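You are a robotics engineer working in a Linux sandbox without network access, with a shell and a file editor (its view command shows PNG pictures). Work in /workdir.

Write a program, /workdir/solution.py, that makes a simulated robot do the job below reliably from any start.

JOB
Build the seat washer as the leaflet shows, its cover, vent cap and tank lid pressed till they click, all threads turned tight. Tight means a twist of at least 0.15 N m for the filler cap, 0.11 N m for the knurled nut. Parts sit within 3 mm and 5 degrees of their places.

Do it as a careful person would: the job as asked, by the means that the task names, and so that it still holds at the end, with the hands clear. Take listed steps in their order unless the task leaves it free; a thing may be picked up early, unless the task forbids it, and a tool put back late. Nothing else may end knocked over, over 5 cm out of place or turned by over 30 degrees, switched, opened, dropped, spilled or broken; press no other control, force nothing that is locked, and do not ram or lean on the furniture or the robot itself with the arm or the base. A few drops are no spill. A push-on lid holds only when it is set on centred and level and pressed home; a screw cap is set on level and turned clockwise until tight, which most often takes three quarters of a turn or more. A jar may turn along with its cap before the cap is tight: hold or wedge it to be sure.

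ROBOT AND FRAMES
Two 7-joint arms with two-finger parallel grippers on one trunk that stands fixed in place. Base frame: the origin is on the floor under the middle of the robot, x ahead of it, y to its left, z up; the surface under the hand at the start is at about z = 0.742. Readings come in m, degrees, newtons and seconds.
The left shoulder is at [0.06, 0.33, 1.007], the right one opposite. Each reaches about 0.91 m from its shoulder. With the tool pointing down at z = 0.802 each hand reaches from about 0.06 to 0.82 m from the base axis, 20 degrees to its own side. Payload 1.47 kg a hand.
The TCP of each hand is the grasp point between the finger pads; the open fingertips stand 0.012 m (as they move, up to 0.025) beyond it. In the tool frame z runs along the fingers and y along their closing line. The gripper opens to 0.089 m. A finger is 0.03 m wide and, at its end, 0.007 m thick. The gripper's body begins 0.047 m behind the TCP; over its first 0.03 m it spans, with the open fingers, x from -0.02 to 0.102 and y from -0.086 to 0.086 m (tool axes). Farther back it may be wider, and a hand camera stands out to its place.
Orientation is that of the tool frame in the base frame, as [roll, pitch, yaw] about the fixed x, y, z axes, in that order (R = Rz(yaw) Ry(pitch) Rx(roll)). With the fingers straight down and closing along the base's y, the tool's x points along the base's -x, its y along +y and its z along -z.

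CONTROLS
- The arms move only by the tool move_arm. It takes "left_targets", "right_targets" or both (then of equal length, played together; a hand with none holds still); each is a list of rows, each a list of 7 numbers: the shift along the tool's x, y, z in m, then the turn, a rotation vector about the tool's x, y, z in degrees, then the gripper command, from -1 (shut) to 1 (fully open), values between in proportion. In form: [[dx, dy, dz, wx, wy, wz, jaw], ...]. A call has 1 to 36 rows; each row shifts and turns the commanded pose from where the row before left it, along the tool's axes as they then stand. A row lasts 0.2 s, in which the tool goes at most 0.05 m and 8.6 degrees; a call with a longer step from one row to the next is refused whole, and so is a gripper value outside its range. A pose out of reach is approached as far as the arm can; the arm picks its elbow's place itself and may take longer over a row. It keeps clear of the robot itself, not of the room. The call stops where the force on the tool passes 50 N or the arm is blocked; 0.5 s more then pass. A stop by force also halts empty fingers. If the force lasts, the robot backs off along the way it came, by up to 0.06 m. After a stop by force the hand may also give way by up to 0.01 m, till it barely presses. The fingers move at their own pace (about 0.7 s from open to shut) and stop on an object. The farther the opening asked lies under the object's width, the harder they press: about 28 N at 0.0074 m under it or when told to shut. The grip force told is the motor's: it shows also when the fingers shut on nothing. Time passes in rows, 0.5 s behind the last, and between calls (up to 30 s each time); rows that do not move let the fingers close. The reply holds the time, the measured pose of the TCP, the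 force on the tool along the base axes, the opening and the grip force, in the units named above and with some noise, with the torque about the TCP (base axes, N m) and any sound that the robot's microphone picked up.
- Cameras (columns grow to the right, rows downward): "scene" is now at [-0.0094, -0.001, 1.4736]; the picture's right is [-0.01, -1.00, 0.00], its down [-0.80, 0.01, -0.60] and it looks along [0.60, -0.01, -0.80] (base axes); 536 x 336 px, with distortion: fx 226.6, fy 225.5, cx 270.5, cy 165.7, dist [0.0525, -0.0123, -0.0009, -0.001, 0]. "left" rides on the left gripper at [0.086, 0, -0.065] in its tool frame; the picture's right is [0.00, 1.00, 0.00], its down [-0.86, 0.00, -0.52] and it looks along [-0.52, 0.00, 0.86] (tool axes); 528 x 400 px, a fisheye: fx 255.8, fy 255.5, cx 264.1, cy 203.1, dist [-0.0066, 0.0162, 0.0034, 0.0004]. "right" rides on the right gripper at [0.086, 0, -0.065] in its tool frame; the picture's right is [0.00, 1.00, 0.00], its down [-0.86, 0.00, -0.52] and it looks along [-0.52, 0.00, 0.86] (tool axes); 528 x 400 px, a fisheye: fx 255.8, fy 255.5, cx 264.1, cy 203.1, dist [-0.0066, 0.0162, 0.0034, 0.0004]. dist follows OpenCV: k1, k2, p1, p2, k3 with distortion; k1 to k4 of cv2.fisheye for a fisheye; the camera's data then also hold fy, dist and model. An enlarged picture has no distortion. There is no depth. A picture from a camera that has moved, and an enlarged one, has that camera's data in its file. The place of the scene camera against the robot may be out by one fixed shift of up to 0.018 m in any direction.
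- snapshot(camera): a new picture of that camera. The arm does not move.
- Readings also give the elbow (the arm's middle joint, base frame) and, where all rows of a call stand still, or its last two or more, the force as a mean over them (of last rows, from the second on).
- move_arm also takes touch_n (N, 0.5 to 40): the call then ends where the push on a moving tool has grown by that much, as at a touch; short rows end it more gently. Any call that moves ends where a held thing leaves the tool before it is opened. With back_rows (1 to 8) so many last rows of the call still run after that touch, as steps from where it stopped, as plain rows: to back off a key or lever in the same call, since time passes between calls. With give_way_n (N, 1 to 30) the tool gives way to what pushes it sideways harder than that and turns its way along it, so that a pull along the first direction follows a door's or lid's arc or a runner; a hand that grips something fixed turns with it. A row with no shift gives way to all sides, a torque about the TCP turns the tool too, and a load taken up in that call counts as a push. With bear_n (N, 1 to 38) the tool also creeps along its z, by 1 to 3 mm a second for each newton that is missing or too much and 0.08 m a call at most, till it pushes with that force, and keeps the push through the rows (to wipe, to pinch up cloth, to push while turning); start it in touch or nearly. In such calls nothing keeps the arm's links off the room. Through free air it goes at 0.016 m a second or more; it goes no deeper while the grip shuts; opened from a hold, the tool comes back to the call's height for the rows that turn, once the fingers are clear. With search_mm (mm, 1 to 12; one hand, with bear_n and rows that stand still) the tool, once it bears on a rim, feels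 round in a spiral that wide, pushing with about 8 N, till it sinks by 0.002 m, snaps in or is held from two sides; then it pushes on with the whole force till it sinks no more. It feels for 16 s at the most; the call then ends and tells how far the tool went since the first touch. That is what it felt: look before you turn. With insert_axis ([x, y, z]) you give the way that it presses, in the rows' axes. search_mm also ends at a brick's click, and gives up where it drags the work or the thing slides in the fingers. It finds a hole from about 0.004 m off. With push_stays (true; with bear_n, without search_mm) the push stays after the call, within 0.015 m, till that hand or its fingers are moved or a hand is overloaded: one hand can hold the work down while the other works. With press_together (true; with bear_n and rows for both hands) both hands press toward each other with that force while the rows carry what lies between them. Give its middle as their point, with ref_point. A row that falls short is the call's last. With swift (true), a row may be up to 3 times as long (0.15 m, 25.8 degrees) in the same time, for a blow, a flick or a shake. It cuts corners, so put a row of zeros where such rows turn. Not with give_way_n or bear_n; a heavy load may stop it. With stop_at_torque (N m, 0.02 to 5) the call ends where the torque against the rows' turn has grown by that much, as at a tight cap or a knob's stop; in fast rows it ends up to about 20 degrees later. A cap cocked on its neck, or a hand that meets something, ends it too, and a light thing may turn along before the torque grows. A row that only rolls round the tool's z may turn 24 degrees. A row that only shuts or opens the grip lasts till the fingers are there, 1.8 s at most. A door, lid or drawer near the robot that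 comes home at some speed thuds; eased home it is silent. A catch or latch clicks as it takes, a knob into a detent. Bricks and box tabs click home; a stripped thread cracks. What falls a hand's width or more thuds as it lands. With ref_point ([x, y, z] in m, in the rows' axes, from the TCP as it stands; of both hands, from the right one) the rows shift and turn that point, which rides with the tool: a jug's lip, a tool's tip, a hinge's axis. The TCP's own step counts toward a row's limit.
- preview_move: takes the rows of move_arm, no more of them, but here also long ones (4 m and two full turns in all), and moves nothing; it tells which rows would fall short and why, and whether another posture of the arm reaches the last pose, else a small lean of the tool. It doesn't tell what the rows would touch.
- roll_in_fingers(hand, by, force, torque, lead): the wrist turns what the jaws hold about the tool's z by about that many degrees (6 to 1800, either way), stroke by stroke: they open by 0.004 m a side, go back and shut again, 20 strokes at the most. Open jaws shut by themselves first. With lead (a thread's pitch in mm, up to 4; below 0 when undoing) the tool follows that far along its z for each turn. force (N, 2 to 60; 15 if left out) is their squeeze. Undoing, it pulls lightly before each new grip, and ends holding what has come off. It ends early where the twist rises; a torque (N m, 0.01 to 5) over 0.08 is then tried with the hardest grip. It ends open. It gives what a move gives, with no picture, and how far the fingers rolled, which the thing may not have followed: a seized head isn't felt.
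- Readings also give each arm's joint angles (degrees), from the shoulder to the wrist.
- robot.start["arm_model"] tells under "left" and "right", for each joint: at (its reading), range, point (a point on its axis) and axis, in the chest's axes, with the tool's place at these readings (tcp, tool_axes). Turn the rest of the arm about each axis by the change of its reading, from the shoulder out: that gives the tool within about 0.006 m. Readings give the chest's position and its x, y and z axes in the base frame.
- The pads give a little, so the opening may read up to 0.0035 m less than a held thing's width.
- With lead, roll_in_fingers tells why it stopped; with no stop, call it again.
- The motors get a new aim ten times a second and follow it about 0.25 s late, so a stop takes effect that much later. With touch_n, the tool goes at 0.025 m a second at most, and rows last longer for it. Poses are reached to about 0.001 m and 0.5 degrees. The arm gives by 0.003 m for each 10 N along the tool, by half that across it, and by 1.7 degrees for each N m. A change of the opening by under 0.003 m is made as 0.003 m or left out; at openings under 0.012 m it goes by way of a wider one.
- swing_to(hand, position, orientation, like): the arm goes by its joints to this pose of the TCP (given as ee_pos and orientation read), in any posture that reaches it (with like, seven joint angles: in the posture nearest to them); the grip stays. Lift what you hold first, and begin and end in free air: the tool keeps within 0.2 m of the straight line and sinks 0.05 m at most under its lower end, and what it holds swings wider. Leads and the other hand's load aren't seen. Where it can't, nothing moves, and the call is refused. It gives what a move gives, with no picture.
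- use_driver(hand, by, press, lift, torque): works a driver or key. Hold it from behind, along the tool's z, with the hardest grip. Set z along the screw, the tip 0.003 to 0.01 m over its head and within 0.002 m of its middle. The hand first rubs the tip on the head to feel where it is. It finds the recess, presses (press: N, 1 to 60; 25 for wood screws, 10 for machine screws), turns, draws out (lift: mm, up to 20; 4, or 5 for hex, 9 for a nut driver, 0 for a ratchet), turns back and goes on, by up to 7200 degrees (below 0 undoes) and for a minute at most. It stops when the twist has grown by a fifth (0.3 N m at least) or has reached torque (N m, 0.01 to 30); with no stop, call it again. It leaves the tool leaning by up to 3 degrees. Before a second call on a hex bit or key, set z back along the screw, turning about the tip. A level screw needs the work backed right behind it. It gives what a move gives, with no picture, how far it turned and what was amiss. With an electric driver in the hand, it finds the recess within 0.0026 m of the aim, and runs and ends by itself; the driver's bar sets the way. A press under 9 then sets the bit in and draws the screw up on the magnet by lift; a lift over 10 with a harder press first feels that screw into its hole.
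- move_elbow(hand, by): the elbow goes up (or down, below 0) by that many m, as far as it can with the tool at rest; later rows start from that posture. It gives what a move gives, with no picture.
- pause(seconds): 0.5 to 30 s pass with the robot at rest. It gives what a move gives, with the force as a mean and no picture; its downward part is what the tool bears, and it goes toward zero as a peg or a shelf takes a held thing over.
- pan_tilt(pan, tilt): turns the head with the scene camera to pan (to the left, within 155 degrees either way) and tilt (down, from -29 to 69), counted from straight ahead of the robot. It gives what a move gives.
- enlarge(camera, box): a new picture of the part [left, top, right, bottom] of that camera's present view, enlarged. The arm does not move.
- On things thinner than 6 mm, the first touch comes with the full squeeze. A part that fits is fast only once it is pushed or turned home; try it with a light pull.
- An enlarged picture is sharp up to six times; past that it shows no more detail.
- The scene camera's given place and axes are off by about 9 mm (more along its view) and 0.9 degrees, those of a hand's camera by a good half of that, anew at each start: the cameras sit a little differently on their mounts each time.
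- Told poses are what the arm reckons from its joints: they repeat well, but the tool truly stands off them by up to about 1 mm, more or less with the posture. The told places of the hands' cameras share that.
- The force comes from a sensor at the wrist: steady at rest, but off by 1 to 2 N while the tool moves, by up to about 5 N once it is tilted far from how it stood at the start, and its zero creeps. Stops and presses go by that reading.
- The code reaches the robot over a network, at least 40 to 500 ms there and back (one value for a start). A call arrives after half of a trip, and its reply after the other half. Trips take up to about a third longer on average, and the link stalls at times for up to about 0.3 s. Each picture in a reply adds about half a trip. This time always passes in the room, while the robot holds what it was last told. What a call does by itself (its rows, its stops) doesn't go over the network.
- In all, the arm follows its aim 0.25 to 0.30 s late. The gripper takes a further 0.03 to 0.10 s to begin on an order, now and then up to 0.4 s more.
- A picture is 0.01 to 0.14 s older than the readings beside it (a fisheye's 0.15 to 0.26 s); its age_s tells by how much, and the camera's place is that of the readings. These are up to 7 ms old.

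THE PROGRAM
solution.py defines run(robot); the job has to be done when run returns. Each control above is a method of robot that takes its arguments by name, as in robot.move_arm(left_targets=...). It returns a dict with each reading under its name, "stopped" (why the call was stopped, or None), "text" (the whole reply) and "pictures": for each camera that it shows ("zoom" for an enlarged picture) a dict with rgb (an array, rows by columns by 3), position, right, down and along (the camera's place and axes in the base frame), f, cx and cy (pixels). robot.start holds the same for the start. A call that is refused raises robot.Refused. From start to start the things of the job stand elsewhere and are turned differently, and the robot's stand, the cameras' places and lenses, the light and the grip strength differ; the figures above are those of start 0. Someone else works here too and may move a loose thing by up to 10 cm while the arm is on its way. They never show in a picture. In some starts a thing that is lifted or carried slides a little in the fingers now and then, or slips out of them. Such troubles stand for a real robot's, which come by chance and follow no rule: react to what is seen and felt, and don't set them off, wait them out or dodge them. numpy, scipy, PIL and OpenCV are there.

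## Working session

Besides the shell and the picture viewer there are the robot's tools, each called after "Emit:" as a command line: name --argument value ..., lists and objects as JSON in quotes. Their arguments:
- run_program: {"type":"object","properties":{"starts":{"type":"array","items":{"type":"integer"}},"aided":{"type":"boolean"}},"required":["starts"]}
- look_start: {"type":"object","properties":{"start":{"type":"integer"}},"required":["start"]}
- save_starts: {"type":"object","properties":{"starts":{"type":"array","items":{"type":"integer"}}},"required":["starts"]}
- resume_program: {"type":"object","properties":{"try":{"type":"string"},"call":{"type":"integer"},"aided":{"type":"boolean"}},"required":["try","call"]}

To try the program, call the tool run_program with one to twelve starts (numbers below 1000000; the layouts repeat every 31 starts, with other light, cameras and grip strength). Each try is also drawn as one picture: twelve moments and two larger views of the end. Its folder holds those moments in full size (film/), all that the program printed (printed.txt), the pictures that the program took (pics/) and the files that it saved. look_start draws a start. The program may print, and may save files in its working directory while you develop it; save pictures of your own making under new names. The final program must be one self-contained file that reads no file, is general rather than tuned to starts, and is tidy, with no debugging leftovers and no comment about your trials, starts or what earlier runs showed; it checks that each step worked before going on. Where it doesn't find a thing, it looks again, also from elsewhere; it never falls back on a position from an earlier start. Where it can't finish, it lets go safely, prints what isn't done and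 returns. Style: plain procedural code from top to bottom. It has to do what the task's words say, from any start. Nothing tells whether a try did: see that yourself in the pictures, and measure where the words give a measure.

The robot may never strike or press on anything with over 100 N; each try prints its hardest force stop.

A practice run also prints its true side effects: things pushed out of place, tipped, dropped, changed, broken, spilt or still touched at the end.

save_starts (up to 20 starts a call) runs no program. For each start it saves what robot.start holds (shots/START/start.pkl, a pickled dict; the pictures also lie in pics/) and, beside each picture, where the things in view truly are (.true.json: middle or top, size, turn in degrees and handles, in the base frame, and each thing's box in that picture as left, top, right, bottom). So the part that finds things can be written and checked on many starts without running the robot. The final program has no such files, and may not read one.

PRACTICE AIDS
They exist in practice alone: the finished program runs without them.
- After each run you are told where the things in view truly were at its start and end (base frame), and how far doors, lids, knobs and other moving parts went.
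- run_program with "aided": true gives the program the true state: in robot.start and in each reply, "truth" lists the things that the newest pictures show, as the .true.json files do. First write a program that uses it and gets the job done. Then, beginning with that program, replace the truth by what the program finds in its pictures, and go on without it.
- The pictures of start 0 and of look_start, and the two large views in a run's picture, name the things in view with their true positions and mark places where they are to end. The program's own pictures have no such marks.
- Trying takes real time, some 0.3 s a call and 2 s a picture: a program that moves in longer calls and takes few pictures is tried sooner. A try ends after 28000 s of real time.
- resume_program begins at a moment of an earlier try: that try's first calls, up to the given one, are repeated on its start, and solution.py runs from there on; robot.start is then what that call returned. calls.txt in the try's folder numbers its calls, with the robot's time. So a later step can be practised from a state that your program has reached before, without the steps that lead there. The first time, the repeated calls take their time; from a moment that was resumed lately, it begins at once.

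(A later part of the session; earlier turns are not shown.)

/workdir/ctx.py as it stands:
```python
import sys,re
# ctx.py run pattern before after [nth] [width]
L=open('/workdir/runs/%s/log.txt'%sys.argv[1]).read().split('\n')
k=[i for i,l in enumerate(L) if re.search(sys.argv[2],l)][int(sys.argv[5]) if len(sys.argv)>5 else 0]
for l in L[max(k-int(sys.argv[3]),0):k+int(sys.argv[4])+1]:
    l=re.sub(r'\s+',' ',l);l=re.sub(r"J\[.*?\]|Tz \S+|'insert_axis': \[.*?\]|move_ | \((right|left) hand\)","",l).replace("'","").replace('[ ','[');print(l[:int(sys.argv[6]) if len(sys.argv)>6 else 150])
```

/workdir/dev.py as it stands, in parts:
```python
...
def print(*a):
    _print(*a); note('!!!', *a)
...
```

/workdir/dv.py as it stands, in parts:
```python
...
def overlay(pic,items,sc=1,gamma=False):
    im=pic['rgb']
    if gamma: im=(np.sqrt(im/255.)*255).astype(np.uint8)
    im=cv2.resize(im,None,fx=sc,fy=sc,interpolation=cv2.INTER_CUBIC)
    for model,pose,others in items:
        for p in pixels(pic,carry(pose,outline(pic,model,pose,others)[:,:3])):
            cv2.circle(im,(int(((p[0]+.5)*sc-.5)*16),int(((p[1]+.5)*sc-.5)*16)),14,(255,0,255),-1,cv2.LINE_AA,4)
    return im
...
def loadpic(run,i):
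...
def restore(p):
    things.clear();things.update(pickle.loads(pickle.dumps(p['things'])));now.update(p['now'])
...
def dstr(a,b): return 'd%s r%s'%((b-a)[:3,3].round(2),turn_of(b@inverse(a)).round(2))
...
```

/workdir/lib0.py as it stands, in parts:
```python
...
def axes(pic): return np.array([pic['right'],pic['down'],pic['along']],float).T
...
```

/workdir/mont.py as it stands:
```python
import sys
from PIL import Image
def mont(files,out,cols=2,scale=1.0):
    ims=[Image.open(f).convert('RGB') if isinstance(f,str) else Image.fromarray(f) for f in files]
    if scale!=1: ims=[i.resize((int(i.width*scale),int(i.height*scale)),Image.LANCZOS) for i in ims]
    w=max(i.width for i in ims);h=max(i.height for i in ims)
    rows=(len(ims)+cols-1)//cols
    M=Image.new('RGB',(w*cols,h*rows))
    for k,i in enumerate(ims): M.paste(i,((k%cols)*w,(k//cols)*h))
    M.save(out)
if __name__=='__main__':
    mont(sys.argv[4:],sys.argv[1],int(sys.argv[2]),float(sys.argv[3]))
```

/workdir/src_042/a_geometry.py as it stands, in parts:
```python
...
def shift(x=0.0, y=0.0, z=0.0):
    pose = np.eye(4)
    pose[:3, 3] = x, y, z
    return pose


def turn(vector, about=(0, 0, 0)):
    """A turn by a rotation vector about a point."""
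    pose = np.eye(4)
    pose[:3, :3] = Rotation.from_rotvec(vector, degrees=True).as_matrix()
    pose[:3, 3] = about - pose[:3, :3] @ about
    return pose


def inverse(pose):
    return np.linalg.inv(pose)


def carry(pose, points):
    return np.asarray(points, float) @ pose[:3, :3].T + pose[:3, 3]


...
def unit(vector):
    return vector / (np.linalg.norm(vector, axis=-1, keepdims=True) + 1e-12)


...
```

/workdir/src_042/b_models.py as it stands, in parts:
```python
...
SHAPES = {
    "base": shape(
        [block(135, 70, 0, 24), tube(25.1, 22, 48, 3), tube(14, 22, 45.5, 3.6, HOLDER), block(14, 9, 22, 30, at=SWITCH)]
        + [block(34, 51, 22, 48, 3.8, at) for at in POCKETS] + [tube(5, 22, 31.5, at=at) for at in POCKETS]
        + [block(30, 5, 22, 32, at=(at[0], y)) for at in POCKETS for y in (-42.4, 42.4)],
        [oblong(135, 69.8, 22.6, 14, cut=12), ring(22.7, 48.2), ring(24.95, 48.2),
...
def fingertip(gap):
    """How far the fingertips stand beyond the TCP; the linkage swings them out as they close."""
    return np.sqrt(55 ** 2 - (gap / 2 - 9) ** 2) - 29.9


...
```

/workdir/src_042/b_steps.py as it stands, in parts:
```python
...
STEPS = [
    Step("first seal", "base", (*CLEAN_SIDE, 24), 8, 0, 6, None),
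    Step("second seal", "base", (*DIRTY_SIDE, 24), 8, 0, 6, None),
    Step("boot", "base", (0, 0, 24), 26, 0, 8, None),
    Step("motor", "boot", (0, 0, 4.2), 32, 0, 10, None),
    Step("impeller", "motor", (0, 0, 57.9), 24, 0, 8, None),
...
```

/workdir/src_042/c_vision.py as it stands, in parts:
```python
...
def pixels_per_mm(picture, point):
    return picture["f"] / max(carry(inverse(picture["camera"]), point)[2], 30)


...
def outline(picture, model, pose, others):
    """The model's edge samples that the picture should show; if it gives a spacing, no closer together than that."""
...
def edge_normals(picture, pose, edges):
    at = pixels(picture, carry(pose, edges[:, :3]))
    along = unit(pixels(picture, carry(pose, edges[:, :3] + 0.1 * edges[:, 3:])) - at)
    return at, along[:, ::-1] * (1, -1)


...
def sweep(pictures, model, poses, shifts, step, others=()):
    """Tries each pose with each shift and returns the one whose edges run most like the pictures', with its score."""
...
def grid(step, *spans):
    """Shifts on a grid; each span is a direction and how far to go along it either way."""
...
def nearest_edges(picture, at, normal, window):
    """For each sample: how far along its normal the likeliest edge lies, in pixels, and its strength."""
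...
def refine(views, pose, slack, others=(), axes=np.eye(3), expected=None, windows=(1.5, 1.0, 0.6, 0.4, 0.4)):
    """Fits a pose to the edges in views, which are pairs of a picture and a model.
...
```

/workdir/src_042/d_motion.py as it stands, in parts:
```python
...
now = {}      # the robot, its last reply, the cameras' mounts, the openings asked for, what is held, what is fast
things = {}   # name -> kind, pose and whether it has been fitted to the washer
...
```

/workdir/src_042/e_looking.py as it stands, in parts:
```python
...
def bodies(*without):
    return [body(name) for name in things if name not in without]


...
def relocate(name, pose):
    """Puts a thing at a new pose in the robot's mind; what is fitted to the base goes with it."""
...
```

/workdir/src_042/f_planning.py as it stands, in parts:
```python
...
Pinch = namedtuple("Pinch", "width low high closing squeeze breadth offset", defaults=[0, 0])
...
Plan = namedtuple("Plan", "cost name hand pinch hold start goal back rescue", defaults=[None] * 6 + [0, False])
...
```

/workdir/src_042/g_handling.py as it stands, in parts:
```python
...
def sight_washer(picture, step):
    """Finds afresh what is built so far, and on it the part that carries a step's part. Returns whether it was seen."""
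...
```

View /workdir/v.png

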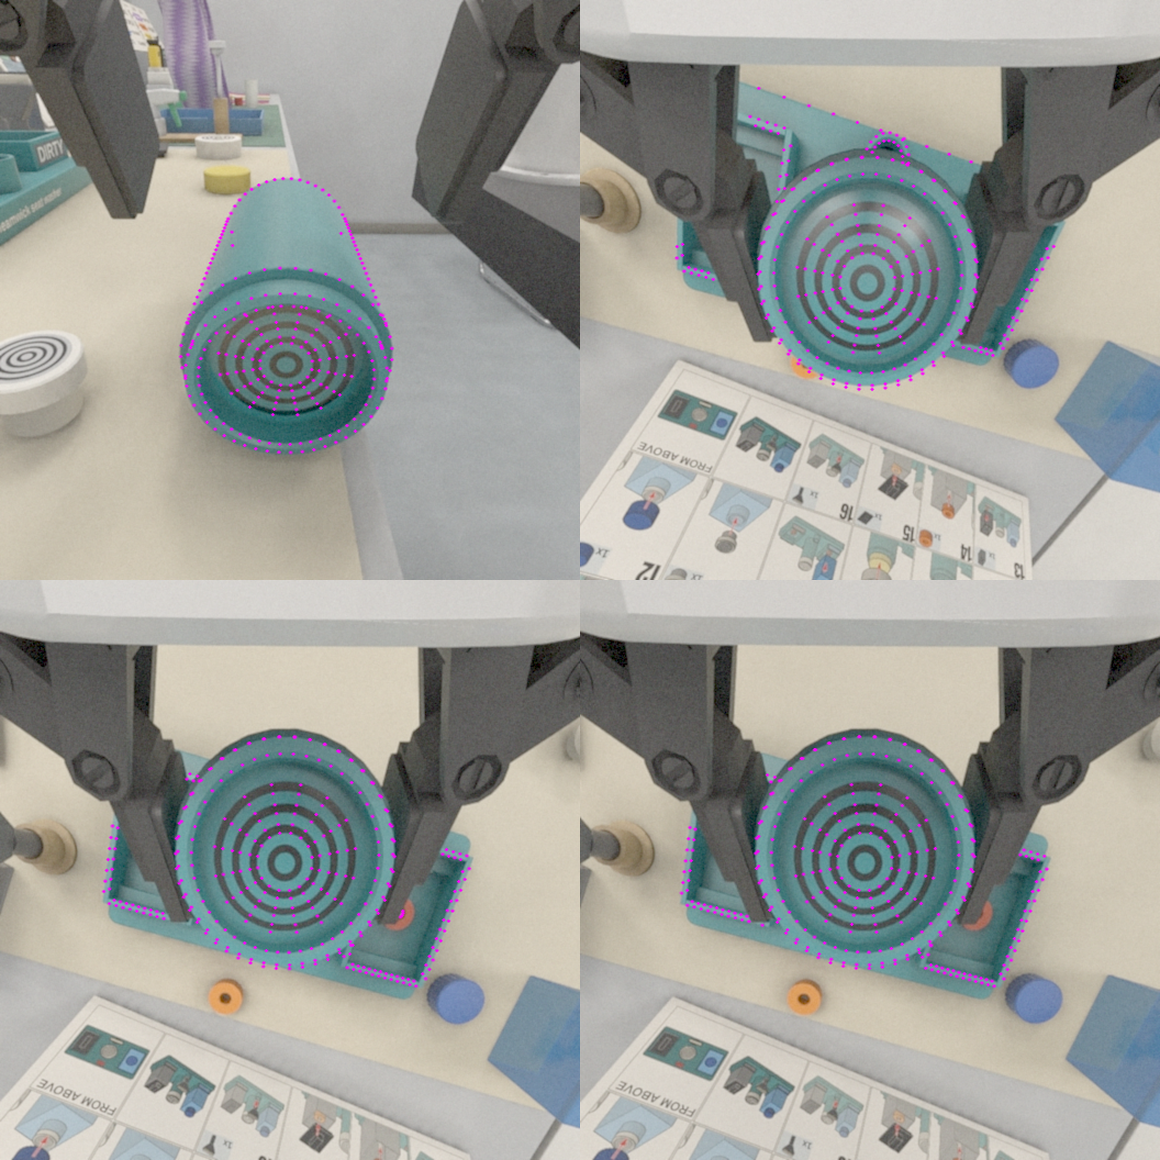

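```bash
cd /workdir; cat > t70.py <<'E'
exec(open('dv.py').read())
run,i=sys.argv[1],int(sys.argv[2])
p=loadpic(run,i);restore(p)
for n,T in p['marks']:
    if n=='base': relocate('base',T)
h=now['held'];now['held']=Plan(*h[:9])._replace(pinch=Pinch(*h[3]))
model=SHAPES['cover'];hand_pose=p['tool'];axes=hand_pose[:3,:3];expected=hand_pose@now['in hand'];others=bodies('cover')
A=inverse(hand_pose);ims=[overlay(p,[(model,expected,others)],1,True)]
pose, share, c = refine([(p, model)], expected, (0.6, 0.3, 0.5, 0.5, 1, 1), others, axes, expected)
print('exp',share,c,dstr(A@expected,A@pose));ims.append(overlay(p,[(model,pose,others)],1,True))
pad, slack = carry(hand_pose, Z * (fingertip(p["gap"]) - 8)), (3, 0.3, 3, 0.5, 4, 1)
poses = [turn(axes[:, 1] * pitch, pad) @ expected for pitch in range(-32, 33, 4)]
ray = unit(pad - p["camera"][:3, 3]);across = grid(0.5, (np.cross(ray, axes[:, 1]), 14))
R=[]
for depth in range(-15,16,3):
    for pitched in poses[::2]:
        s=sweep([p], model, [shift(*ray * depth) @ pitched], across, 0.5, others)[1]
        f,sh,c=refine([(p, model)], s, slack, others, axes);R.append((sh,c,f))
R.sort(key=lambda r:-r[0])
for sh,c,f in R[:14]: print('%.2f'%sh,c,dstr(A@expected,A@f), 'pad', (carry(A@f,carry(inverse(expected),pad))-carry(A,pad)).round(1))
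ims.append(overlay(p,[(model,R[0][2],others)],1,True))
mont([m[::-1,::-1][120:420,140:440] for m in ims],'v.png',3,2)
E
python3 t70.py 042_start101 241
```

```text
exp 0.3983402489626556 241 d[-0.68  0.8  -0.27] r[-0.11 -0.16 -0.74]
0.74 240 d[ 5.73 -0.5   8.07] r[0.05 7.32 0.4 ] pad [ 0.7  0.  -0.5]
0.72 245 d[-0.05 -0.2  -0.46] r[0.02 1.15 0.19] pad [-0.8  0.  -1.8]
0.69 247 d[-1.49 -0.09 -3.1 ] r[ 0.02 -0.63  0.13] pad [-1.1  0.1 -2.3]
0.69 240 d[12.39 -0.47 15.3 ] r[ 0.04 13.14  0.4 ] pad [2.6 0.  0.5]
0.69 240 d[12.69 -0.4  15.49] r[ 0.03 13.34  0.35] pad [2.8 0.  0.5]
0.64 240 d[5.89 0.47 6.13] r[-0.03  6.69 -0.29] pad [ 1.3  0.1 -1.7]
0.58 235 d[27.62 -0.48 25.56] r[ 0.05 23.79  0.44] pad [7.7 0.  0.6]
0.55 233 d[ -5.12   0.   -15.07] r[ 0.02 -7.8   0.09] pad [-1.   0.1 -5.4]
0.54 236 d[24.84 -0.04 24.6 ] r[ 0.01 22.3   0.09] pad [6.4 0.1 1. ]
0.50 240 d[19.34 -0.56 33.74] r[ 0.05 23.7   0.42] pad [-0.5 -0.1  8.9]
0.49 247 d[-11.22  -0.32  12.5 ] r[0.01 2.14 0.11] pad [-12.6  -0.2   9.9]
0.49 235 d[32.52  0.23 29.69] r[-0.02 28.19 -0.13] pad [7.8 0.1 1.2]
0.49 241 d[19.95 -0.13 17.38] r[ 0.03 16.63  0.23] pad [ 7.1  0.1 -1. ]
0.48 249 d[-13.2    0.01   8.4 ] r[-0.01 -0.72 -0.11] pad [-12.8  -0.1   9.3]
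```

View /workdir/v.png

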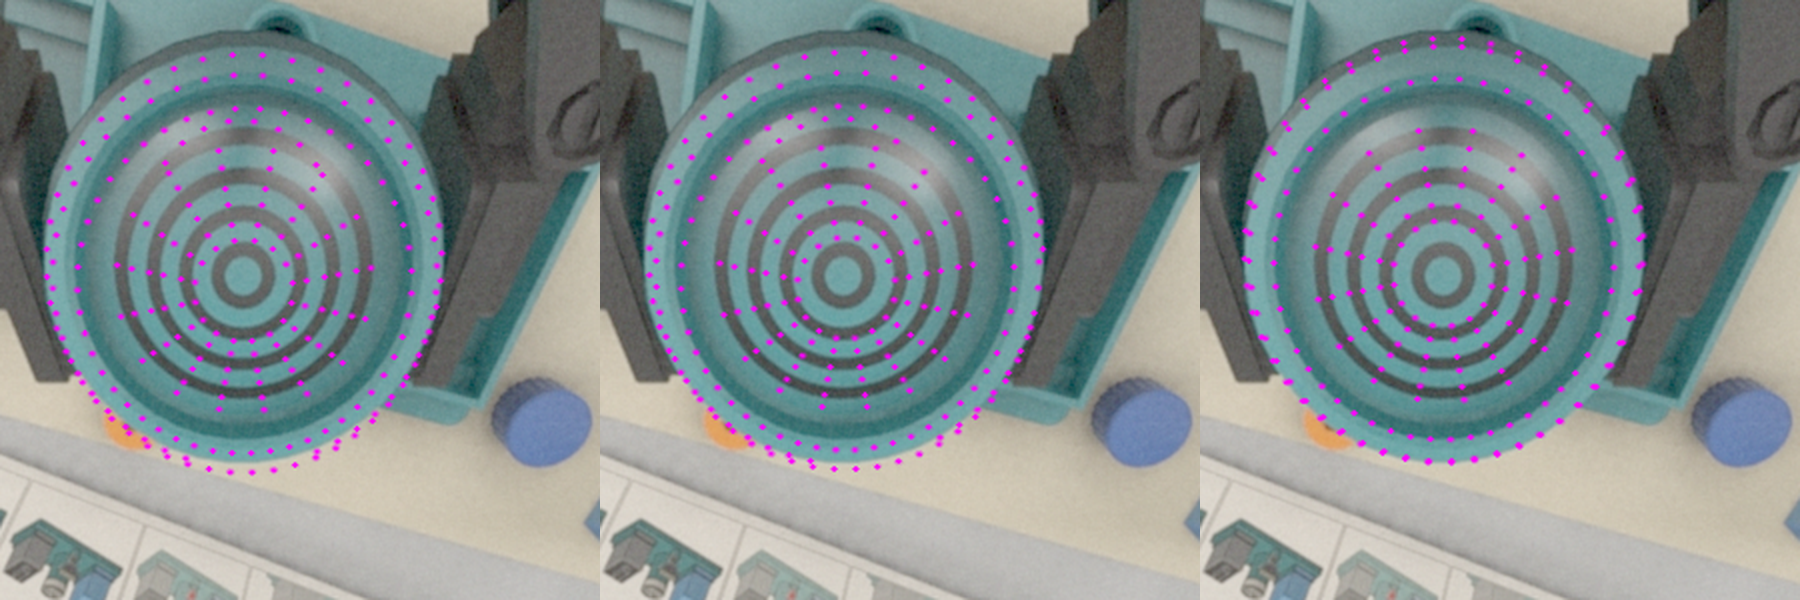

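```bash
cd /workdir; awk '/PLAN waste/{f=1} f' runs/042_start96/log.txt | sed -E 's/\s+/ /g; s/J\[[^]]*\]//; s/Tz [^ ]+//' | cut -c1-170 | head -60; grep -n "washer\|!!!\|PLAN" runs/042_start96/log.txt | awk '/PLAN waste/{f=1} f' | cut -c1-150 | head -30
```

```text
PLAN waste final 22 right pinch 59 back 0 tilt 16 from [ 802. -377. 742.] roll 23 to [ 713. -243. 776.] roll -15
#481 997s swing R 0 [799.5, -376.6, 991.7] F [-0.1, -0.1, 0.0]  g 50.4 0.0  
#482 1000s move_ R 3 [799.3, -377.8, 991.5] F [0.0, -0.2, 0.1]  g 73.2 0.0 
#483 picture right
#484 1002s move_ R 5 [799.1, -378.2, 877.2] F [0.1, -0.2, 0.1]  g 73.2 0.0 
#485 1003s move_ R 5 {'touch_n': 5} [799.3, -378.4, 867.0] F [-0.1, 0.1, 0.1]  g 73.2 0.0 
#486 picture right
 sight waste 0.83 d[-0.89 0.41 0.46] r[ 0.09 -0.13 0.03] [ 800.81 -376.63 742.46] tilt 0.2 yaw 107.5
#487 1006s move_ R 10 {'touch_n': 5} [797.5, -377.4, 837.4] F [0.0, -0.1, 0.1]  g 73.2 0.1  
#488 1008s move_ R 5 [797.5, -377.6, 837.6] F [0.1, -0.4, 0.2]  g 58.8 25.1 
#489 1010s move_ R 5 [797.0, -377.9, 867.4] F [-0.1, 0.0, -0.9]  g 58.8 25.5 
#490 1012s move_ R 9 [710.1, -243.5, 1002.2] F [-0.1, -0.2, -0.7]  g 58.8 25.4  
#491 1018s move_ R 24 {'touch_n': 5} [710.8, -243.3, 894.8] F [0.1, -0.3, -1.0]  g 58.8 25.5  
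#492 picture right
 washer 0.49 171 d[ 1.24 -1.33 1.44] r[-0.07 -0.22 0.22] [ 723.61 -150.85 743.44] tilt 0.2 yaw -95.4
!!! waste: the base isn't where it was
#493 1020s move_ R 4 [710.7, -243.5, 924.3] F [0.1, -0.1, -0.9]  g 58.8 25.3 
#494 1023s move_ R 8 [798.4, -378.2, 1000.4] F [-0.1, 0.0, -0.9]  g 58.8 25.6 
#495 1029s move_ R 29 {'touch_n': 5} [796.9, -377.9, 868.0] F [0.2, 0.0, -0.8]  g 58.8 25.2  
#496 picture right
 held waste 0.81 d[-0.61 0.25 -0.18] r[-0.07 -0.21 0.05]
#497 1031s move_ R 4 [797.2, -377.7, 846.2] F [0.0, -0.3, -1.0]  g 58.8 24.8 
#498 1033s move_ R 9 {'touch_n': 2.5} [797.2, -377.6, 837.5] F [-0.2, -0.3, 0.3]  g 58.8 25.6  stopped in row 7 (right hand): TOUCH 
#499 1034s move_ R 3 [797.1, -377.6, 837.5] F [0.1, -0.2, 0.2]  g 66.7 0.0 
#500 1036s move_ R 6 [797.1, -377.5, 877.8] F [0.0, 0.1, -0.1]  g 66.7 0.1 
#501 1038s move_ R 6 [796.7, -378.2, 992.4] F [0.1, 0.0, 0.0]  g 66.7 0.0 
SEEK base
#502 1040s swing R 0 [671.7, -149.5, 1016.7] F [-0.1, -0.5, -0.1]  g 66.7 0.1  
#503 1041s move_ R 3 [671.8, -149.3, 1016.6] F [0.1, -0.3, -0.1]  g 88.8 0.0 
#504 picture right
#505 1043s swing R 0 [575.0, -59.7, 1016.6] F [0.2, -0.3, 0.0]  g 88.8 0.0  
#506 1045s move_ R 3 [575.0, -59.7, 1016.7] F [0.0, -0.2, 0.0]  g 88.8 0.0 
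#507 picture right
#508 1048s swing R 0 [671.8, -238.2, 1016.5] F [0.0, -0.1, 0.0]  g 88.8 0.1  
#509 1050s move_ R 3 [671.4, -239.3, 1016.6] F [0.0, -0.3, 0.0]  g 88.8 0.0 
#510 picture right
 search base 3 0.28 [ 725.43 -155.83 742. ] tilt 0.0 yaw 83.6
#511 1057s swing R 0 [379.7, -500.3, 1042.2] F [0.2, 0.0, 0.3]  g 88.8 0.1  
#512 1060s swing L 0 [452.1, 220.0, 1017.3] F [0.5, -0.9, 0.0]  g 49.7 0.1  
#513 1062s move_ L 3 [452.0, 220.1, 1017.2] F [0.5, -0.9, -0.2]  g 88.3 0.1 
#514 picture left
#515 1064s swing L 0 [652.0, 220.3, 1016.2] F [0.3, -0.9, -0.1]  g 88.3 0.0  
#516 1066s move_ L 3 [652.0, 220.3, 1016.4] F [0.3, -1.0, 0.1]  g 88.3 0.0 
#517 picture left
#518 1069s swing L 0 [380.0, 500.2, 1042.2] F [0.5, -1.2, 0.1]  g 88.8 0.1  
#519 1071s swing R 0 [651.8, -39.3, 1016.6] F [0.0, 0.0, 0.0]  g 88.8 0.1  
#520 1073s move_ R 3 [651.8, -40.0, 1016.6] F [-0.1, -0.3, 0.2]  g 88.8 0.1 
#521 picture right
#522 1074s swing R 0 [651.8, -300.6, 1016.8] F [0.0, 0.2, 0.1]  g 88.8 0.1  
#523 1076s move_ R 3 [651.9, -300.1, 1016.5] F [0.1, 0.1, 0.1]  g 88.8 0.1 
#524 picture right
#525 1078s swing R 0 [451.0, -299.6, 1016.4] F [0.2, -0.1, 0.1]  g 88.8 0.0  
#526 1079s move_ R 3 [451.6, -299.9, 1016.8] F [0.1, -0.2, 0.1]  g 88.8 0.1 
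#527 picture right
#528 1081s swing R 0 [452.5, -40.6, 1016.2] F [0.0, 0.1, 0.2]  g 88.8 0.2  
#529 1083s move_ R 3 [451.5, -40.2, 1016.5] F [0.0, -0.1, 0.1]  g 88.8 0.0 
#530 picture right
 search base 9 0.24 [ 725.05 -158.42 742. ] tilt 0.0 yaw 83.5
#531 1092s swing R 0 [551.6, -400.2, 1016.5] F [0.1, 0.0, -0.1]  g 88.8 0.0  
#532 1093s move_ R 3 [551.6, -400.1, 1016.5] F [0.0, -0.1, -0.1]  g 88.8 0.0 
697:PLAN waste final 22 right pinch 59 back 0 tilt 16 from [ 802. -377.  742.] roll 23 to [ 713. -243.  776.] roll -15
711:   washer 0.49 171 d[ 1.24 -1.33  1.44] r[-0.07 -0.22  0.22] [ 723.61 -150.85  743.44] tilt 0.2 yaw -95.4
712:!!! waste: the base isn't where it was
770:PLAN waste final 22 right pinch 59 back 0 tilt 16 from [ 801. -377.  742.] roll 23 to [ 715. -249.  775.] roll -15
785:   washer 0.38 170 d[-2.02  3.46 -1.18] r[-0.    0.    0.62] [ 723.27 -152.17  740.82] tilt 0.0 yaw -95.8
786:!!! waste: the base isn't where it was
845:PLAN waste final 22 right pinch 59 back 0 tilt 16 from [ 800. -377.  743.] roll 23 to [ 715. -249.  775.] roll -15
860:   washer 0.47 176 d[-1.76  2.82  0.97] r[-0.1   0.04  0.56] [ 723.59 -152.44  742.97] tilt 0.1 yaw -95.7
861:!!! waste: the base isn't where it was
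919:PLAN waste final 22 right pinch 59 back 0 tilt 16 from [ 800. -376.  743.] roll 23 to [ 715. -249.  775.] roll -15
934:   washer 0.46 171 d[-1.7   3.18  1.01] r[0.04 0.06 0.67] [ 723.7  -152.18  743.01] tilt 0.1 yaw -95.7
935:!!! waste: the base isn't where it was
979:PLAN waste final 22 right pinch 59 back 0 tilt 16 from [ 800. -375.  742.] roll 23 to [ 715. -252.  775.] roll -15
993:   washer 0.35 172 d[-0.85  0.74 -0.73] r[ 0.08  0.01 -0.11] [ 724.5  -157.49  741.27] tilt 0.1 yaw -96.6
994:!!! waste: the base isn't where it was
1052:PLAN waste final 22 right pinch 59 back 0 tilt 12 from [ 800. -374.  743.] roll 23 to [ 715. -248.  775.] roll -15
1067:   washer 0.56 147 d[-1.72  2.86  0.97] r[-0.03  0.07  0.69] [ 723.63 -152.16  742.97] tilt 0.1 yaw -95.6
1076:   washer 0.54 158 d[0.17 1.   0.43] r[ 0.14 -0.1  -0.01] [ 723.8  -151.16  742.43] tilt 0.2 yaw -95.6
1081:PLAN float final 9 right pinch 29.8 back 0 tilt 0 from [ 452. -314.  742.] roll 13 to [ 715. -245.  841.] roll 77
1095:   washer 0.73 73 d[-0.02  1.5   1.23] r[ 0.43  0.01 -0.05] [ 723.78 -149.66  743.23] tilt 0.4 yaw -95.6
1105:   washer 0.85 72 d[-0.17 -0.02  1.8 ] r[ 0.48 -0.04  0.22] [ 723.61 -149.68  743.8 ] tilt 0.5 yaw -95.4
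1111:PLAN lid final 13 right pinch 16.3 back 0 tilt 0 from [ 636. -374.  742.] roll 109 to [ 715. -245.  865.] roll -13
1125:   washer 0.59 197 d[ 0.29 -0.8   0.13] r[ 0.13 -0.06 -0.07] [ 723.91 -150.48  742.13] tilt 0.1 yaw -95.5
1135:   washer 0.79 179 d[ 0.14 -1.36  2.05] r[-0.3  -0.25  0.11] [ 724.05 -151.84  744.05] tilt 0.4 yaw -95.4
1143:   washer 0.78 185 d[0.24 0.81 1.53] r[-0.17 -0.33 -0.09] [ 724.3  -151.03  743.53] tilt 0.4 yaw -95.5
1155:PLAN nozzle final 18 right pinch 54.2 back 0 tilt 8 from [ 550. -377.  742.] roll -41 to [ 672. -146.  767.] roll -24
1169:   washer 0.63 103 d[-1.59 -0.21  1.94] r[-0.07 -0.02 -0.18] [ 722.71 -151.24  743.94] tilt 0.1 yaw -95.6
1178:   washer 0.74 96 d[-0.11  0.42  1.97] r[ 0.05  0.06 -0.12] [ 722.6  -150.82  743.97] tilt 0.1 yaw -95.8
1183:!!! The seat washer is built.
```

```bash
cd /workdir; python3 ctx.py 042_start47 '!!! waste' 8 6 0 170; echo; grep -h "washer" runs/042_*/log.txt | awk '{print $2}' | sort -n | head -40 | tr '\n' ' '
```

```text
 askew waste 0.91 [804.55 -432.52 742.98] tilt 1.9 yaw 78.7
#489 1028s R 10 {touch_n: 5} [803.6, -431.8, 837.7] F [0.4, 0.7, 0.1]  g 73.2 0.1  
#490 1030s R 5 [803.6, -431.8, 837.9] F [0.4, 0.8, 0.3]  g 58.9 27.3 
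#491 1031s R 5 [803.5, -431.6, 868.0] F [0.6, 0.8, -0.8]  g 58.9 27.3 
#492 1034s R 11 [650.7, -247.3, 1002.5] F [0.5, 0.9, -1.0]  g 58.9 27.4  
#493 1040s R 24 {touch_n: 5} [650.8, -246.9, 894.8] F [0.6, 0.8, -0.8]  g 58.9 27.5  
#494 picture right
 washer 0.51 180 d[0.31 -0.16 0.99] r[0.03 0.06 -0.03] [648.84 -153.46 742.99] tilt 0.1 yaw -85.9
!!! waste: the base isnt where it was
#495 1043s R 5 [650.6, -247.0, 924.7] F [0.4, 0.9, -1.1]  g 58.9 27.4 
#496 1045s R 10 [803.3, -431.5, 1001.7] F [0.3, 1.0, -0.9]  g 58.9 27.0  
#497 1052s R 29 {touch_n: 5} [803.8, -432.0, 867.6] F [0.2, 0.8, -0.8]  g 58.9 26.9  
#498 picture right
 held waste 0.86 d[-0.22 0.71 0.09] r[-0.31 -0.23 -0.32]
#499 1054s R 4 [803.5, -431.9, 846.1] F [0.4, 0.8, -1.0]  g 58.9 27.5 

The The The The The The The The The The The 0.35 0.38 0.46 0.47 0.49 0.51 0.54 0.55 0.56 0.56 0.59 0.59 0.6 0.62 0.62 0.62 0.63 0.65 0.65 0.65 0.66 0.66 0.66 0.67 0.67 0.67 0.67 0.67 0.67 
```

```bash
cd /workdir; cat > t71.py <<'E'
exec(open('dv.py').read())
DEBUG=True
ims=[]
for a in sys.argv[1:]:
    run,i=a.split(':');p=loadpic(run,int(i));restore(p)
    h=now['held']
    step=[s for s in STEPS if s.name==now['step']][0]
    if h:
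        now['held']=Plan(*h[:9])._replace(pinch=Pinch(*h[3]));things[step.name]['pose']=p['tool']@now['in hand']
    _refine=refine;last=[]
    def refine(views,pose,slack,others=(),*a,**k):
        r=_refine(views,pose,slack,others,*a,**k);last.append((r,views[0][1],others));return r
    sight_washer(p,step);refine=_refine
    (pose,share,count),model,others=last[0]
    im=(np.sqrt(p['rgb']/255.)*255).astype(np.uint8);im=cv2.resize(im,None,fx=1.5,fy=1.5,interpolation=cv2.INTER_CUBIC)
    E=outline(p,model,pose,others);at,nr=edge_normals(p,pose,E);sc=pixels_per_mm(p,carry(pose,Z*model['height']*.7));m,s=nearest_edges(p,at,nr,max(.4*sc,1.5))
    ok=(s>2.2)&(np.abs(m)<2.5*np.hypot(.3,.1*sc))
    for q,o in zip(at,ok): cv2.circle(im,(int(((q[0]+.5)*1.5-.5)*16),int(((q[1]+.5)*1.5-.5)*16)),24,(0,255,0) if o else (255,0,0),-1,cv2.LINE_AA,4)
    print(a,p['noise'],ok.mean());ims.append(im[::-1,::-1])
mont(ims,'v.png',2,1)
E
python3 t71.py 042_start96:492 042_start47:494
```

```text
   washer 0.49 171 d[ 1.24 -1.33  1.44] r[-0.07 -0.22  0.22] [ 723.61 -150.85  743.44] tilt 0.2 yaw -95.4
042_start96:492 0.98136425 0.47953216374269003
   washer 0.51 180 d[ 0.31 -0.16  0.99] r[ 0.03  0.06 -0.03] [ 648.84 -153.46  742.99] tilt 0.1 yaw -85.9
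042_start47:494 0.94308734 0.5
```

View /workdir/v.png

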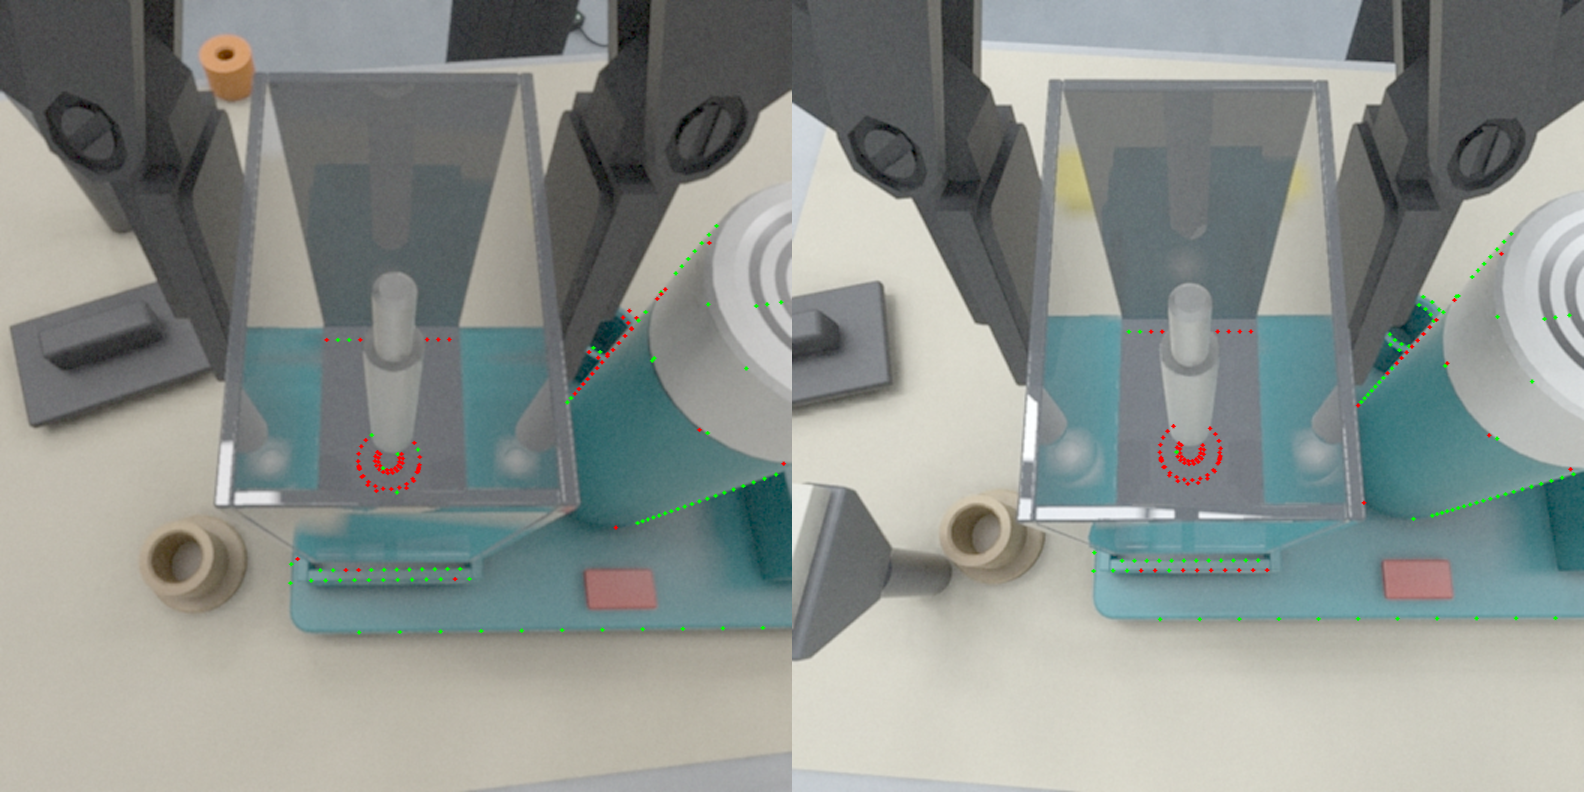

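```bash
cd /workdir; sed -n '/^def views_round/,$p' src/e_survey.py
```

```text
def views_round(point, size=None):
    """Pictures of a point from three sides, wide ones unless a size is given."""
    hand, pictures = "left" if point[1] > 0 else "right", []
    for offset in ROUND_ABOUT:
        hover(hand, *point[:2] + offset)
        pictures.append(look(hand, point, size) if size else wide(hand))
    return pictures


def survey():
    """Finds everything on the table; for what is in doubt it looks again from other places, and then closely."""
    names = [name for kind in LOOKS for name in (("first seal", "second seal") if kind == "seal" else (kind,))]
    now["area"], pictures = (TABLE[:, :2].min(0), TABLE[:, :2].max(0)), []
    for viewpoints in VIEWPOINTS:
        if all(name in things or name == "stand" for name in names):
            break
        pictures += [overview(*viewpoint) for viewpoint in viewpoints]
        for name in names:
            if name not in things and find(name, pictures, TABLE, POSSIBLE if name == "stand" else LIKELY):
                note_area()
    if not ("base" in things or find("base", pictures, TABLE, POSSIBLE)):
        raise Impasse("the base is nowhere to be seen")
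    for step in STEPS:
        if step.name not in things and find_fallen(step.name, pictures, TABLE):
            note_area()


def note_area():
    """Once most things are known, notes the area over which they are spread."""
    if len(things) > 9:
        middles = np.array([middle_of(name)[:2] for name in things])
        now["area"] = (middles.min(0) - 30, middles.max(0) + 30)


def any_way_up(kind):
    """The ways in which a part can be turned about its middle, about 15 degrees apart."""
    return [turn(Z * heading) @ turn(Y * lean) @ turn(Z * spin) @ shift(z=-SHAPES[kind]["height"] / 2)
            for lean in range(0, 91 if kind in EITHER_WAY else 181, 15)
            for heading in np.linspace(0, 360, int(23.5 * np.sin(np.radians(lean))) + 1, endpoint=False)
            for spin in range(0, 180 if kind in OBLONG else 1, 30 if lean % 180 else 15)]


def gap_to(others, points):
    """How far points are from the table and the things on it."""
    return np.min([points[:, 2] - FLOOR] + [distance(model["solids"], carry(inverse(pose), points)) for model, pose in others], 0)


def best_few(pictures, model, poses, shifts, step, count):
    """The poses that match best, each at its best shift."""
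    matches = sorted((sweep(pictures, model, [pose], shifts, step) for pose in poses), key=lambda match: -match[0])
    return [pose for _, pose in matches[:count]]


def rod_votes(pictures, pose):
    """How many pictures show the white tip of the waste tank's rod where it should be seen, less how many don't."""
    tip, votes = shape(SHAPES["waste"]["solids"], [ring(2, 87.3, 12)]), 0
    for picture in pictures:
        if len(outline(picture, tip, pose, [])) > 8:
            on_it, round_it = (np.median(sample(colours(picture), pixels(picture, carry(pose, ring(radius, 87)[:, :3])))[:, 2])
                               for radius in (2, 13))
            votes += 1 if on_it > round_it + 0.36 else -1
    return votes


def either_way(pictures, kind, pose, others, windows):
    """Fits a part near a pose, and also turned over; the better fit shows more edges than chance would."""
    views, slack = [(picture, SHAPES[kind]) for picture in pictures], (4, 4, 4, 8, 8, 8)
    fit = refine(views, pose, slack, others, windows=windows)
    if kind == "waste":   # it is as wide as it is high
        fits = [refine(views, fit[0] @ turn(X * angle, bulk_of(kind)), slack, others, windows=windows) for angle in (90, 180, 270)]
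        return max([fit, *fits], key=lambda fit: fit[1] + 0.1 * rod_votes(pictures, fit[0]))
    fits = [fit, refine(views, turned_over(kind, fit[0]), slack, others, windows=windows)]
    return max(fits, key=lambda fit: -lean_of(fit[0]) if kind in EITHER_WAY else fit[2] * (fit[1] - 0.2))


def search_fallen(pictures, kind, middle, others):
    """The likeliest pose of a part that rests any way up near a point, and the share of its edges that were found."""
    model, size = SHAPES[kind], span(SHAPES[kind])
    pictures = [dict(picture, gate=colour_match(picture, kind, (1.7, 1.7, 3)), spacing=1.5) for picture in pictures]
    step, poses = max(1.5, size / 10), [shift(*middle) @ way_up for way_up in any_way_up(kind)]
    on_table = [raised(pose, FLOOR + 1 - lowest(model, pose)) for pose in poses]
    guesses = (best_few(pictures, model, on_table, grid(step, (X, size + 6), (Y, size + 6)), step, 20)
               + best_few(pictures, model, poses, grid(step, (X, 5 * step), (Y, 5 * step), (Z, 5 * step)), step, 20))
    step, fits = 0.7 * step, []
    nudges = [np.eye(4)] + [turn(sign * 5 * axis, Z * model["height"] / 2) for sign in (1, -1) for axis in (X, Y, Z)]
    shifts = grid(step, (X, step), (Y, step), (Z, 2 * step))
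    guesses = [sweep(pictures, model, [pose @ nudge for nudge in nudges], shifts, step) for pose in guesses]
    for _, pose in sorted(guesses, key=lambda guess: -guess[0])[:10]:
        pose, share, count = either_way(pictures, kind, pose, others, (2 * step, 1.5 * step, step, 1.5, 1, 0.7))
        twin = any(body is model and np.linalg.norm((place - pose)[:3, 3]) < 10 for body, place in others)
        if -7 < gap_to(others, carry(pose, model["edges"][:, :3])).min() < 8 and not twin:
            fits.append((count * (share - 0.25), share * min(1, count / 100), pose))
    return max(fits, key=lambda fit: fit[0], default=(0, 0, None))[1:]


def rested(model, pose):
    """The pose of a part that is near the table, set down on it."""
    if lowest(model, pose) > FLOOR + 7:
        return pose
    if lean_of(pose) < 6:
        return levelled(raised(pose, FLOOR - pose[2, 3]))
    return raised(pose, FLOOR - lowest(model, pose))


def find_fallen(name, pictures, places):
    """Looks closely at the patches of a part's colour, for it may have toppled or landed on something."""
    kind, others, best = kind_of(name), bodies(name), (0, None)
    points, size = (places[::2, None] + Z * np.arange(5, 170, 10)[:, None]).reshape(-1, 3), span(SHAPES[kind])
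    points = points[np.abs(gap_to(others, points) - size / 2 - 3) < size / 2]
    patch = likeness(pictures, kind, points, 0.6 * LOOKS[kind][0])
    middles = [middle for strength, middle in (strongest(patch, points, size) for _ in range(5)) if strength > 0.05]
    if name in things and places is not TABLE:
        middles.insert(2, middle_of(name))
    for middle in middles:
        if best[0] < CLEARLY - 0.1:
            closer = views_round(middle, min(2.2 * size + 70, 220))
            best = max(best, search_fallen(closer, kind, middle, others), key=lambda found: found[0])
    if best[0] > PLAINLY - 0.05:
        things[name] = {"kind": kind, "pose": rested(SHAPES[kind], best[1]), "fitted": False}
    return best[0] > PLAINLY - 0.05


def seek(name):
    """Looks for a thing that isn't where it was: first round that place, then all over the table."""
    pictures, can_fall = [], name != "base"
    if name in things:
        places, pictures = places_round(name), views_round(middle_of(name))
        keep_track(pictures[0], name)
        if find_fallen(name, pictures, places) if can_fall else find(name, pictures, places, SURE):
            return
    for viewpoints in VIEWPOINTS:
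        pictures += [overview(*viewpoint) for viewpoint in viewpoints]
        if can_fall and find_fallen(name, pictures, TABLE) or find(name, pictures, TABLE, POSSIBLE):
            return
    raise Impasse(f"the {name} is nowhere to be seen")


def keep_track(picture, but=None):
    """Notes the new places of loose things that have been moved. Returns whether there are any."""
    moved = False
    for name in [name for name in things if not things[name]["fitted"] and name != but]:
        model, pose = body(name)
        if in_frame(picture, pixels(picture, middle_of(name))) and len(outline(picture, model, pose, bodies(name))) > 40:
            _, pose = sweep([picture], model, [pose], grid(2, (X, 6), (Y, 6)), 2)
            share = refine([(picture, model)], pose, (3, 3, 2, 0.3, 0.3, 3), bodies(name), windows=(4, 2, 1.5))[1]
            before = middle_of(name)
            if share < 0.5 and find(name, [picture], places_round(name), max(share + 0.1, SURE)):
                moved |= np.linalg.norm(middle_of(name) - before) > 8
    return moved
```

```bash
cd /workdir; python3 ctx.py 042_start95 '!!! cover' 14 36 0 230
```

```text
#242 464s R 3 [769.2, -298.3, 992.0] F [1.9, 0.0, 0.4]  g 65.5 0.1 
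#243 picture right
#244 466s R 5 [769.9, -298.2, 872.2] F [1.2, -0.2, 0.3]  g 65.5 0.1 
#245 469s R 9 {touch_n: 5} [770.2, -298.3, 839.3] F [1.2, 0.2, 0.4]  g 65.5 0.0  
#246 picture right
 sight cover 0.82 d[-0.91 -0.05 0.59] r[-0.26 0.19 0.03] [745.68 -334.68 771.49] tilt 90.3 yaw -125.7
 ends [80.2, 5.0, 36.5, 16.9]
#247 473s R 16 {touch_n: 5} [768.3, -298.1, 780.9] F [1.7, -0.3, 0.8]  g 65.5 0.0  
#248 475s R 5 [768.4, -298.6, 781.1] F [1.1, 0.2, 0.4]  g 56.1 16.3 
#249 476s R 5 [767.8, -297.9, 811.2] F [1.4, -0.2, 0.0]  g 56.1 16.5 
#250 481s R 16 [418.4, 20.1, 930.7] F [4.9, 1.4, -1.9]  g 56.1 17.4  
#251 484s R 26 {touch_n: 5} [419.9, 20.1, 888.3] F [4.7, 1.3, -2.2]  g 56.1 16.8  {right hand out of reach, approached as far as the arm can: row 10 (row 10: joint 5 at its end (1 is at the shoulder); short by 0.007 m and 0.0 degr
#252 484s R 17 {touch_n: 5} [420.7, 19.9, 883.2] F [4.7, 1.3, -2.3]  g 56.1 16.0  {right hand out of reach, approached as far as the arm can: row 2 (row 2: joint 5 at its end (1 is at the shoulder); short by 0.005 m and 0.0 degree
#253 486s R 16 {touch_n: 5} [420.9, 19.3, 877.4] F [4.5, 1.8, -2.2]  g 56.1 16.9  {right hand out of reach, approached as far as the arm can: row 2 (row 2: joint 5 at its end (1 is at the shoulder); short by 0.004 m and 0.0 degree
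!!! cover: the arm cant reach there
#254 487s R 5 [420.8, 19.1, 907.5] F [4.9, 1.2, -2.3]  g 56.1 16.7 
#255 491s R 14 [768.6, -298.3, 931.6] F [1.8, 0.5, -0.4]  g 56.1 16.9  
#256 497s R 26 {touch_n: 5} [768.5, -298.9, 812.6] F [1.0, -0.2, -0.2]  g 56.1 17.0  
#257 picture right
 held cover 0.68 d[-0.23 -0.04 -0.03] r[0. 0.32 0.06]
#258 499s R 4 [768.4, -298.4, 796.1] F [1.0, -0.1, -0.2]  g 56.1 16.9 
#259 501s R 13 {touch_n: 2.5} [768.6, -298.0, 781.9] F [1.3, 0.2, 0.6]  g 56.1 16.3  stopped in row 10: TOUCH 
#260 502s R 3 [768.6, -298.0, 781.9] F [1.5, -0.3, 0.5]  g 66.4 0.7 
#261 504s R 6 [768.0, -297.9, 822.3] F [1.3, 0.0, 0.2]  g 66.4 0.0 
#262 506s R 7 [767.0, -297.3, 992.3] F [1.8, 0.3, 0.2]  g 66.4 0.1 
SEEK cover
#263 510s swing R 0 [671.9, -292.5, 1016.0] F [1.4, 0.7, 0.2]  g 66.4 0.1  
#264 512s R 3 [671.7, -292.4, 1016.4] F [1.3, 1.0, -0.1]  g 88.4 0.0 
#265 picture right
#266 513s swing R 0 [627.6, -202.1, 1017.0] F [1.6, 1.0, 0.2]  g 88.4 0.1  
#267 514s R 3 [627.8, -202.3, 1016.6] F [1.6, 0.6, -0.1]  g 88.4 0.0 
#268 picture right
#269 515s swing R 0 [672.1, -382.7, 1016.7] F [1.7, 0.9, -0.1]  g 88.4 0.0  
#270 516s R 3 [672.1, -382.3, 1016.8] F [1.7, 0.5, 0.1]  g 88.4 0.0 
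#271 picture right
#272 518s swing R 0 [672.0, -295.1, 1016.7] F [1.5, 0.4, 0.3]  g 88.4 0.0  
#273 520s R 3 [671.7, -295.8, 1016.7] F [2.0, 0.7, 0.0]  g 88.4 0.1 
#274 picture right
#275 521s swing R 0 [634.9, -206.9, 1017.0] F [1.6, 0.6, 0.4]  g 88.4 0.1  
#276 523s R 3 [633.9, -205.8, 1016.9] F [1.7, 0.6, 0.1]  g 88.4 0.1 
#277 picture right
#278 525s swing R 0 [672.4, -386.5, 1017.3] F [1.9, 0.3, 0.3]  g 88.4 0.0  
#279 526s R 3 [671.8, -385.7, 1016.8] F [1.5, 0.7, 0.0]  g 88.4 0.2 
#280 picture right
 fallen cover [782. -296. 777.] 0.78 [753.33 -338.19 770.84] tilt 89.6 yaw 52.0
 sought cover [753.33 -338.19 770.54] tilt 89.6 yaw 52.0
PLAN cover RELAY 41 right pinch 58 back 0 tilt 75 from [753. -338. 771.] roll 45 to [427. 28. 742.] roll 1
#281 542s swing R 0 [776.5, -301.4, 992.4] F [1.9, 0.5, 0.8]  g 88.4 0.1  
#282 543s R 3 [776.5, -301.5, 992.0] F [1.8, 0.1, 0.6]  g 66.4 0.0 
#283 picture right
#284 545s R 5 [775.6, -302.3, 871.8] F [1.7, -0.1, 0.2]  g 66.4 0.0 
```

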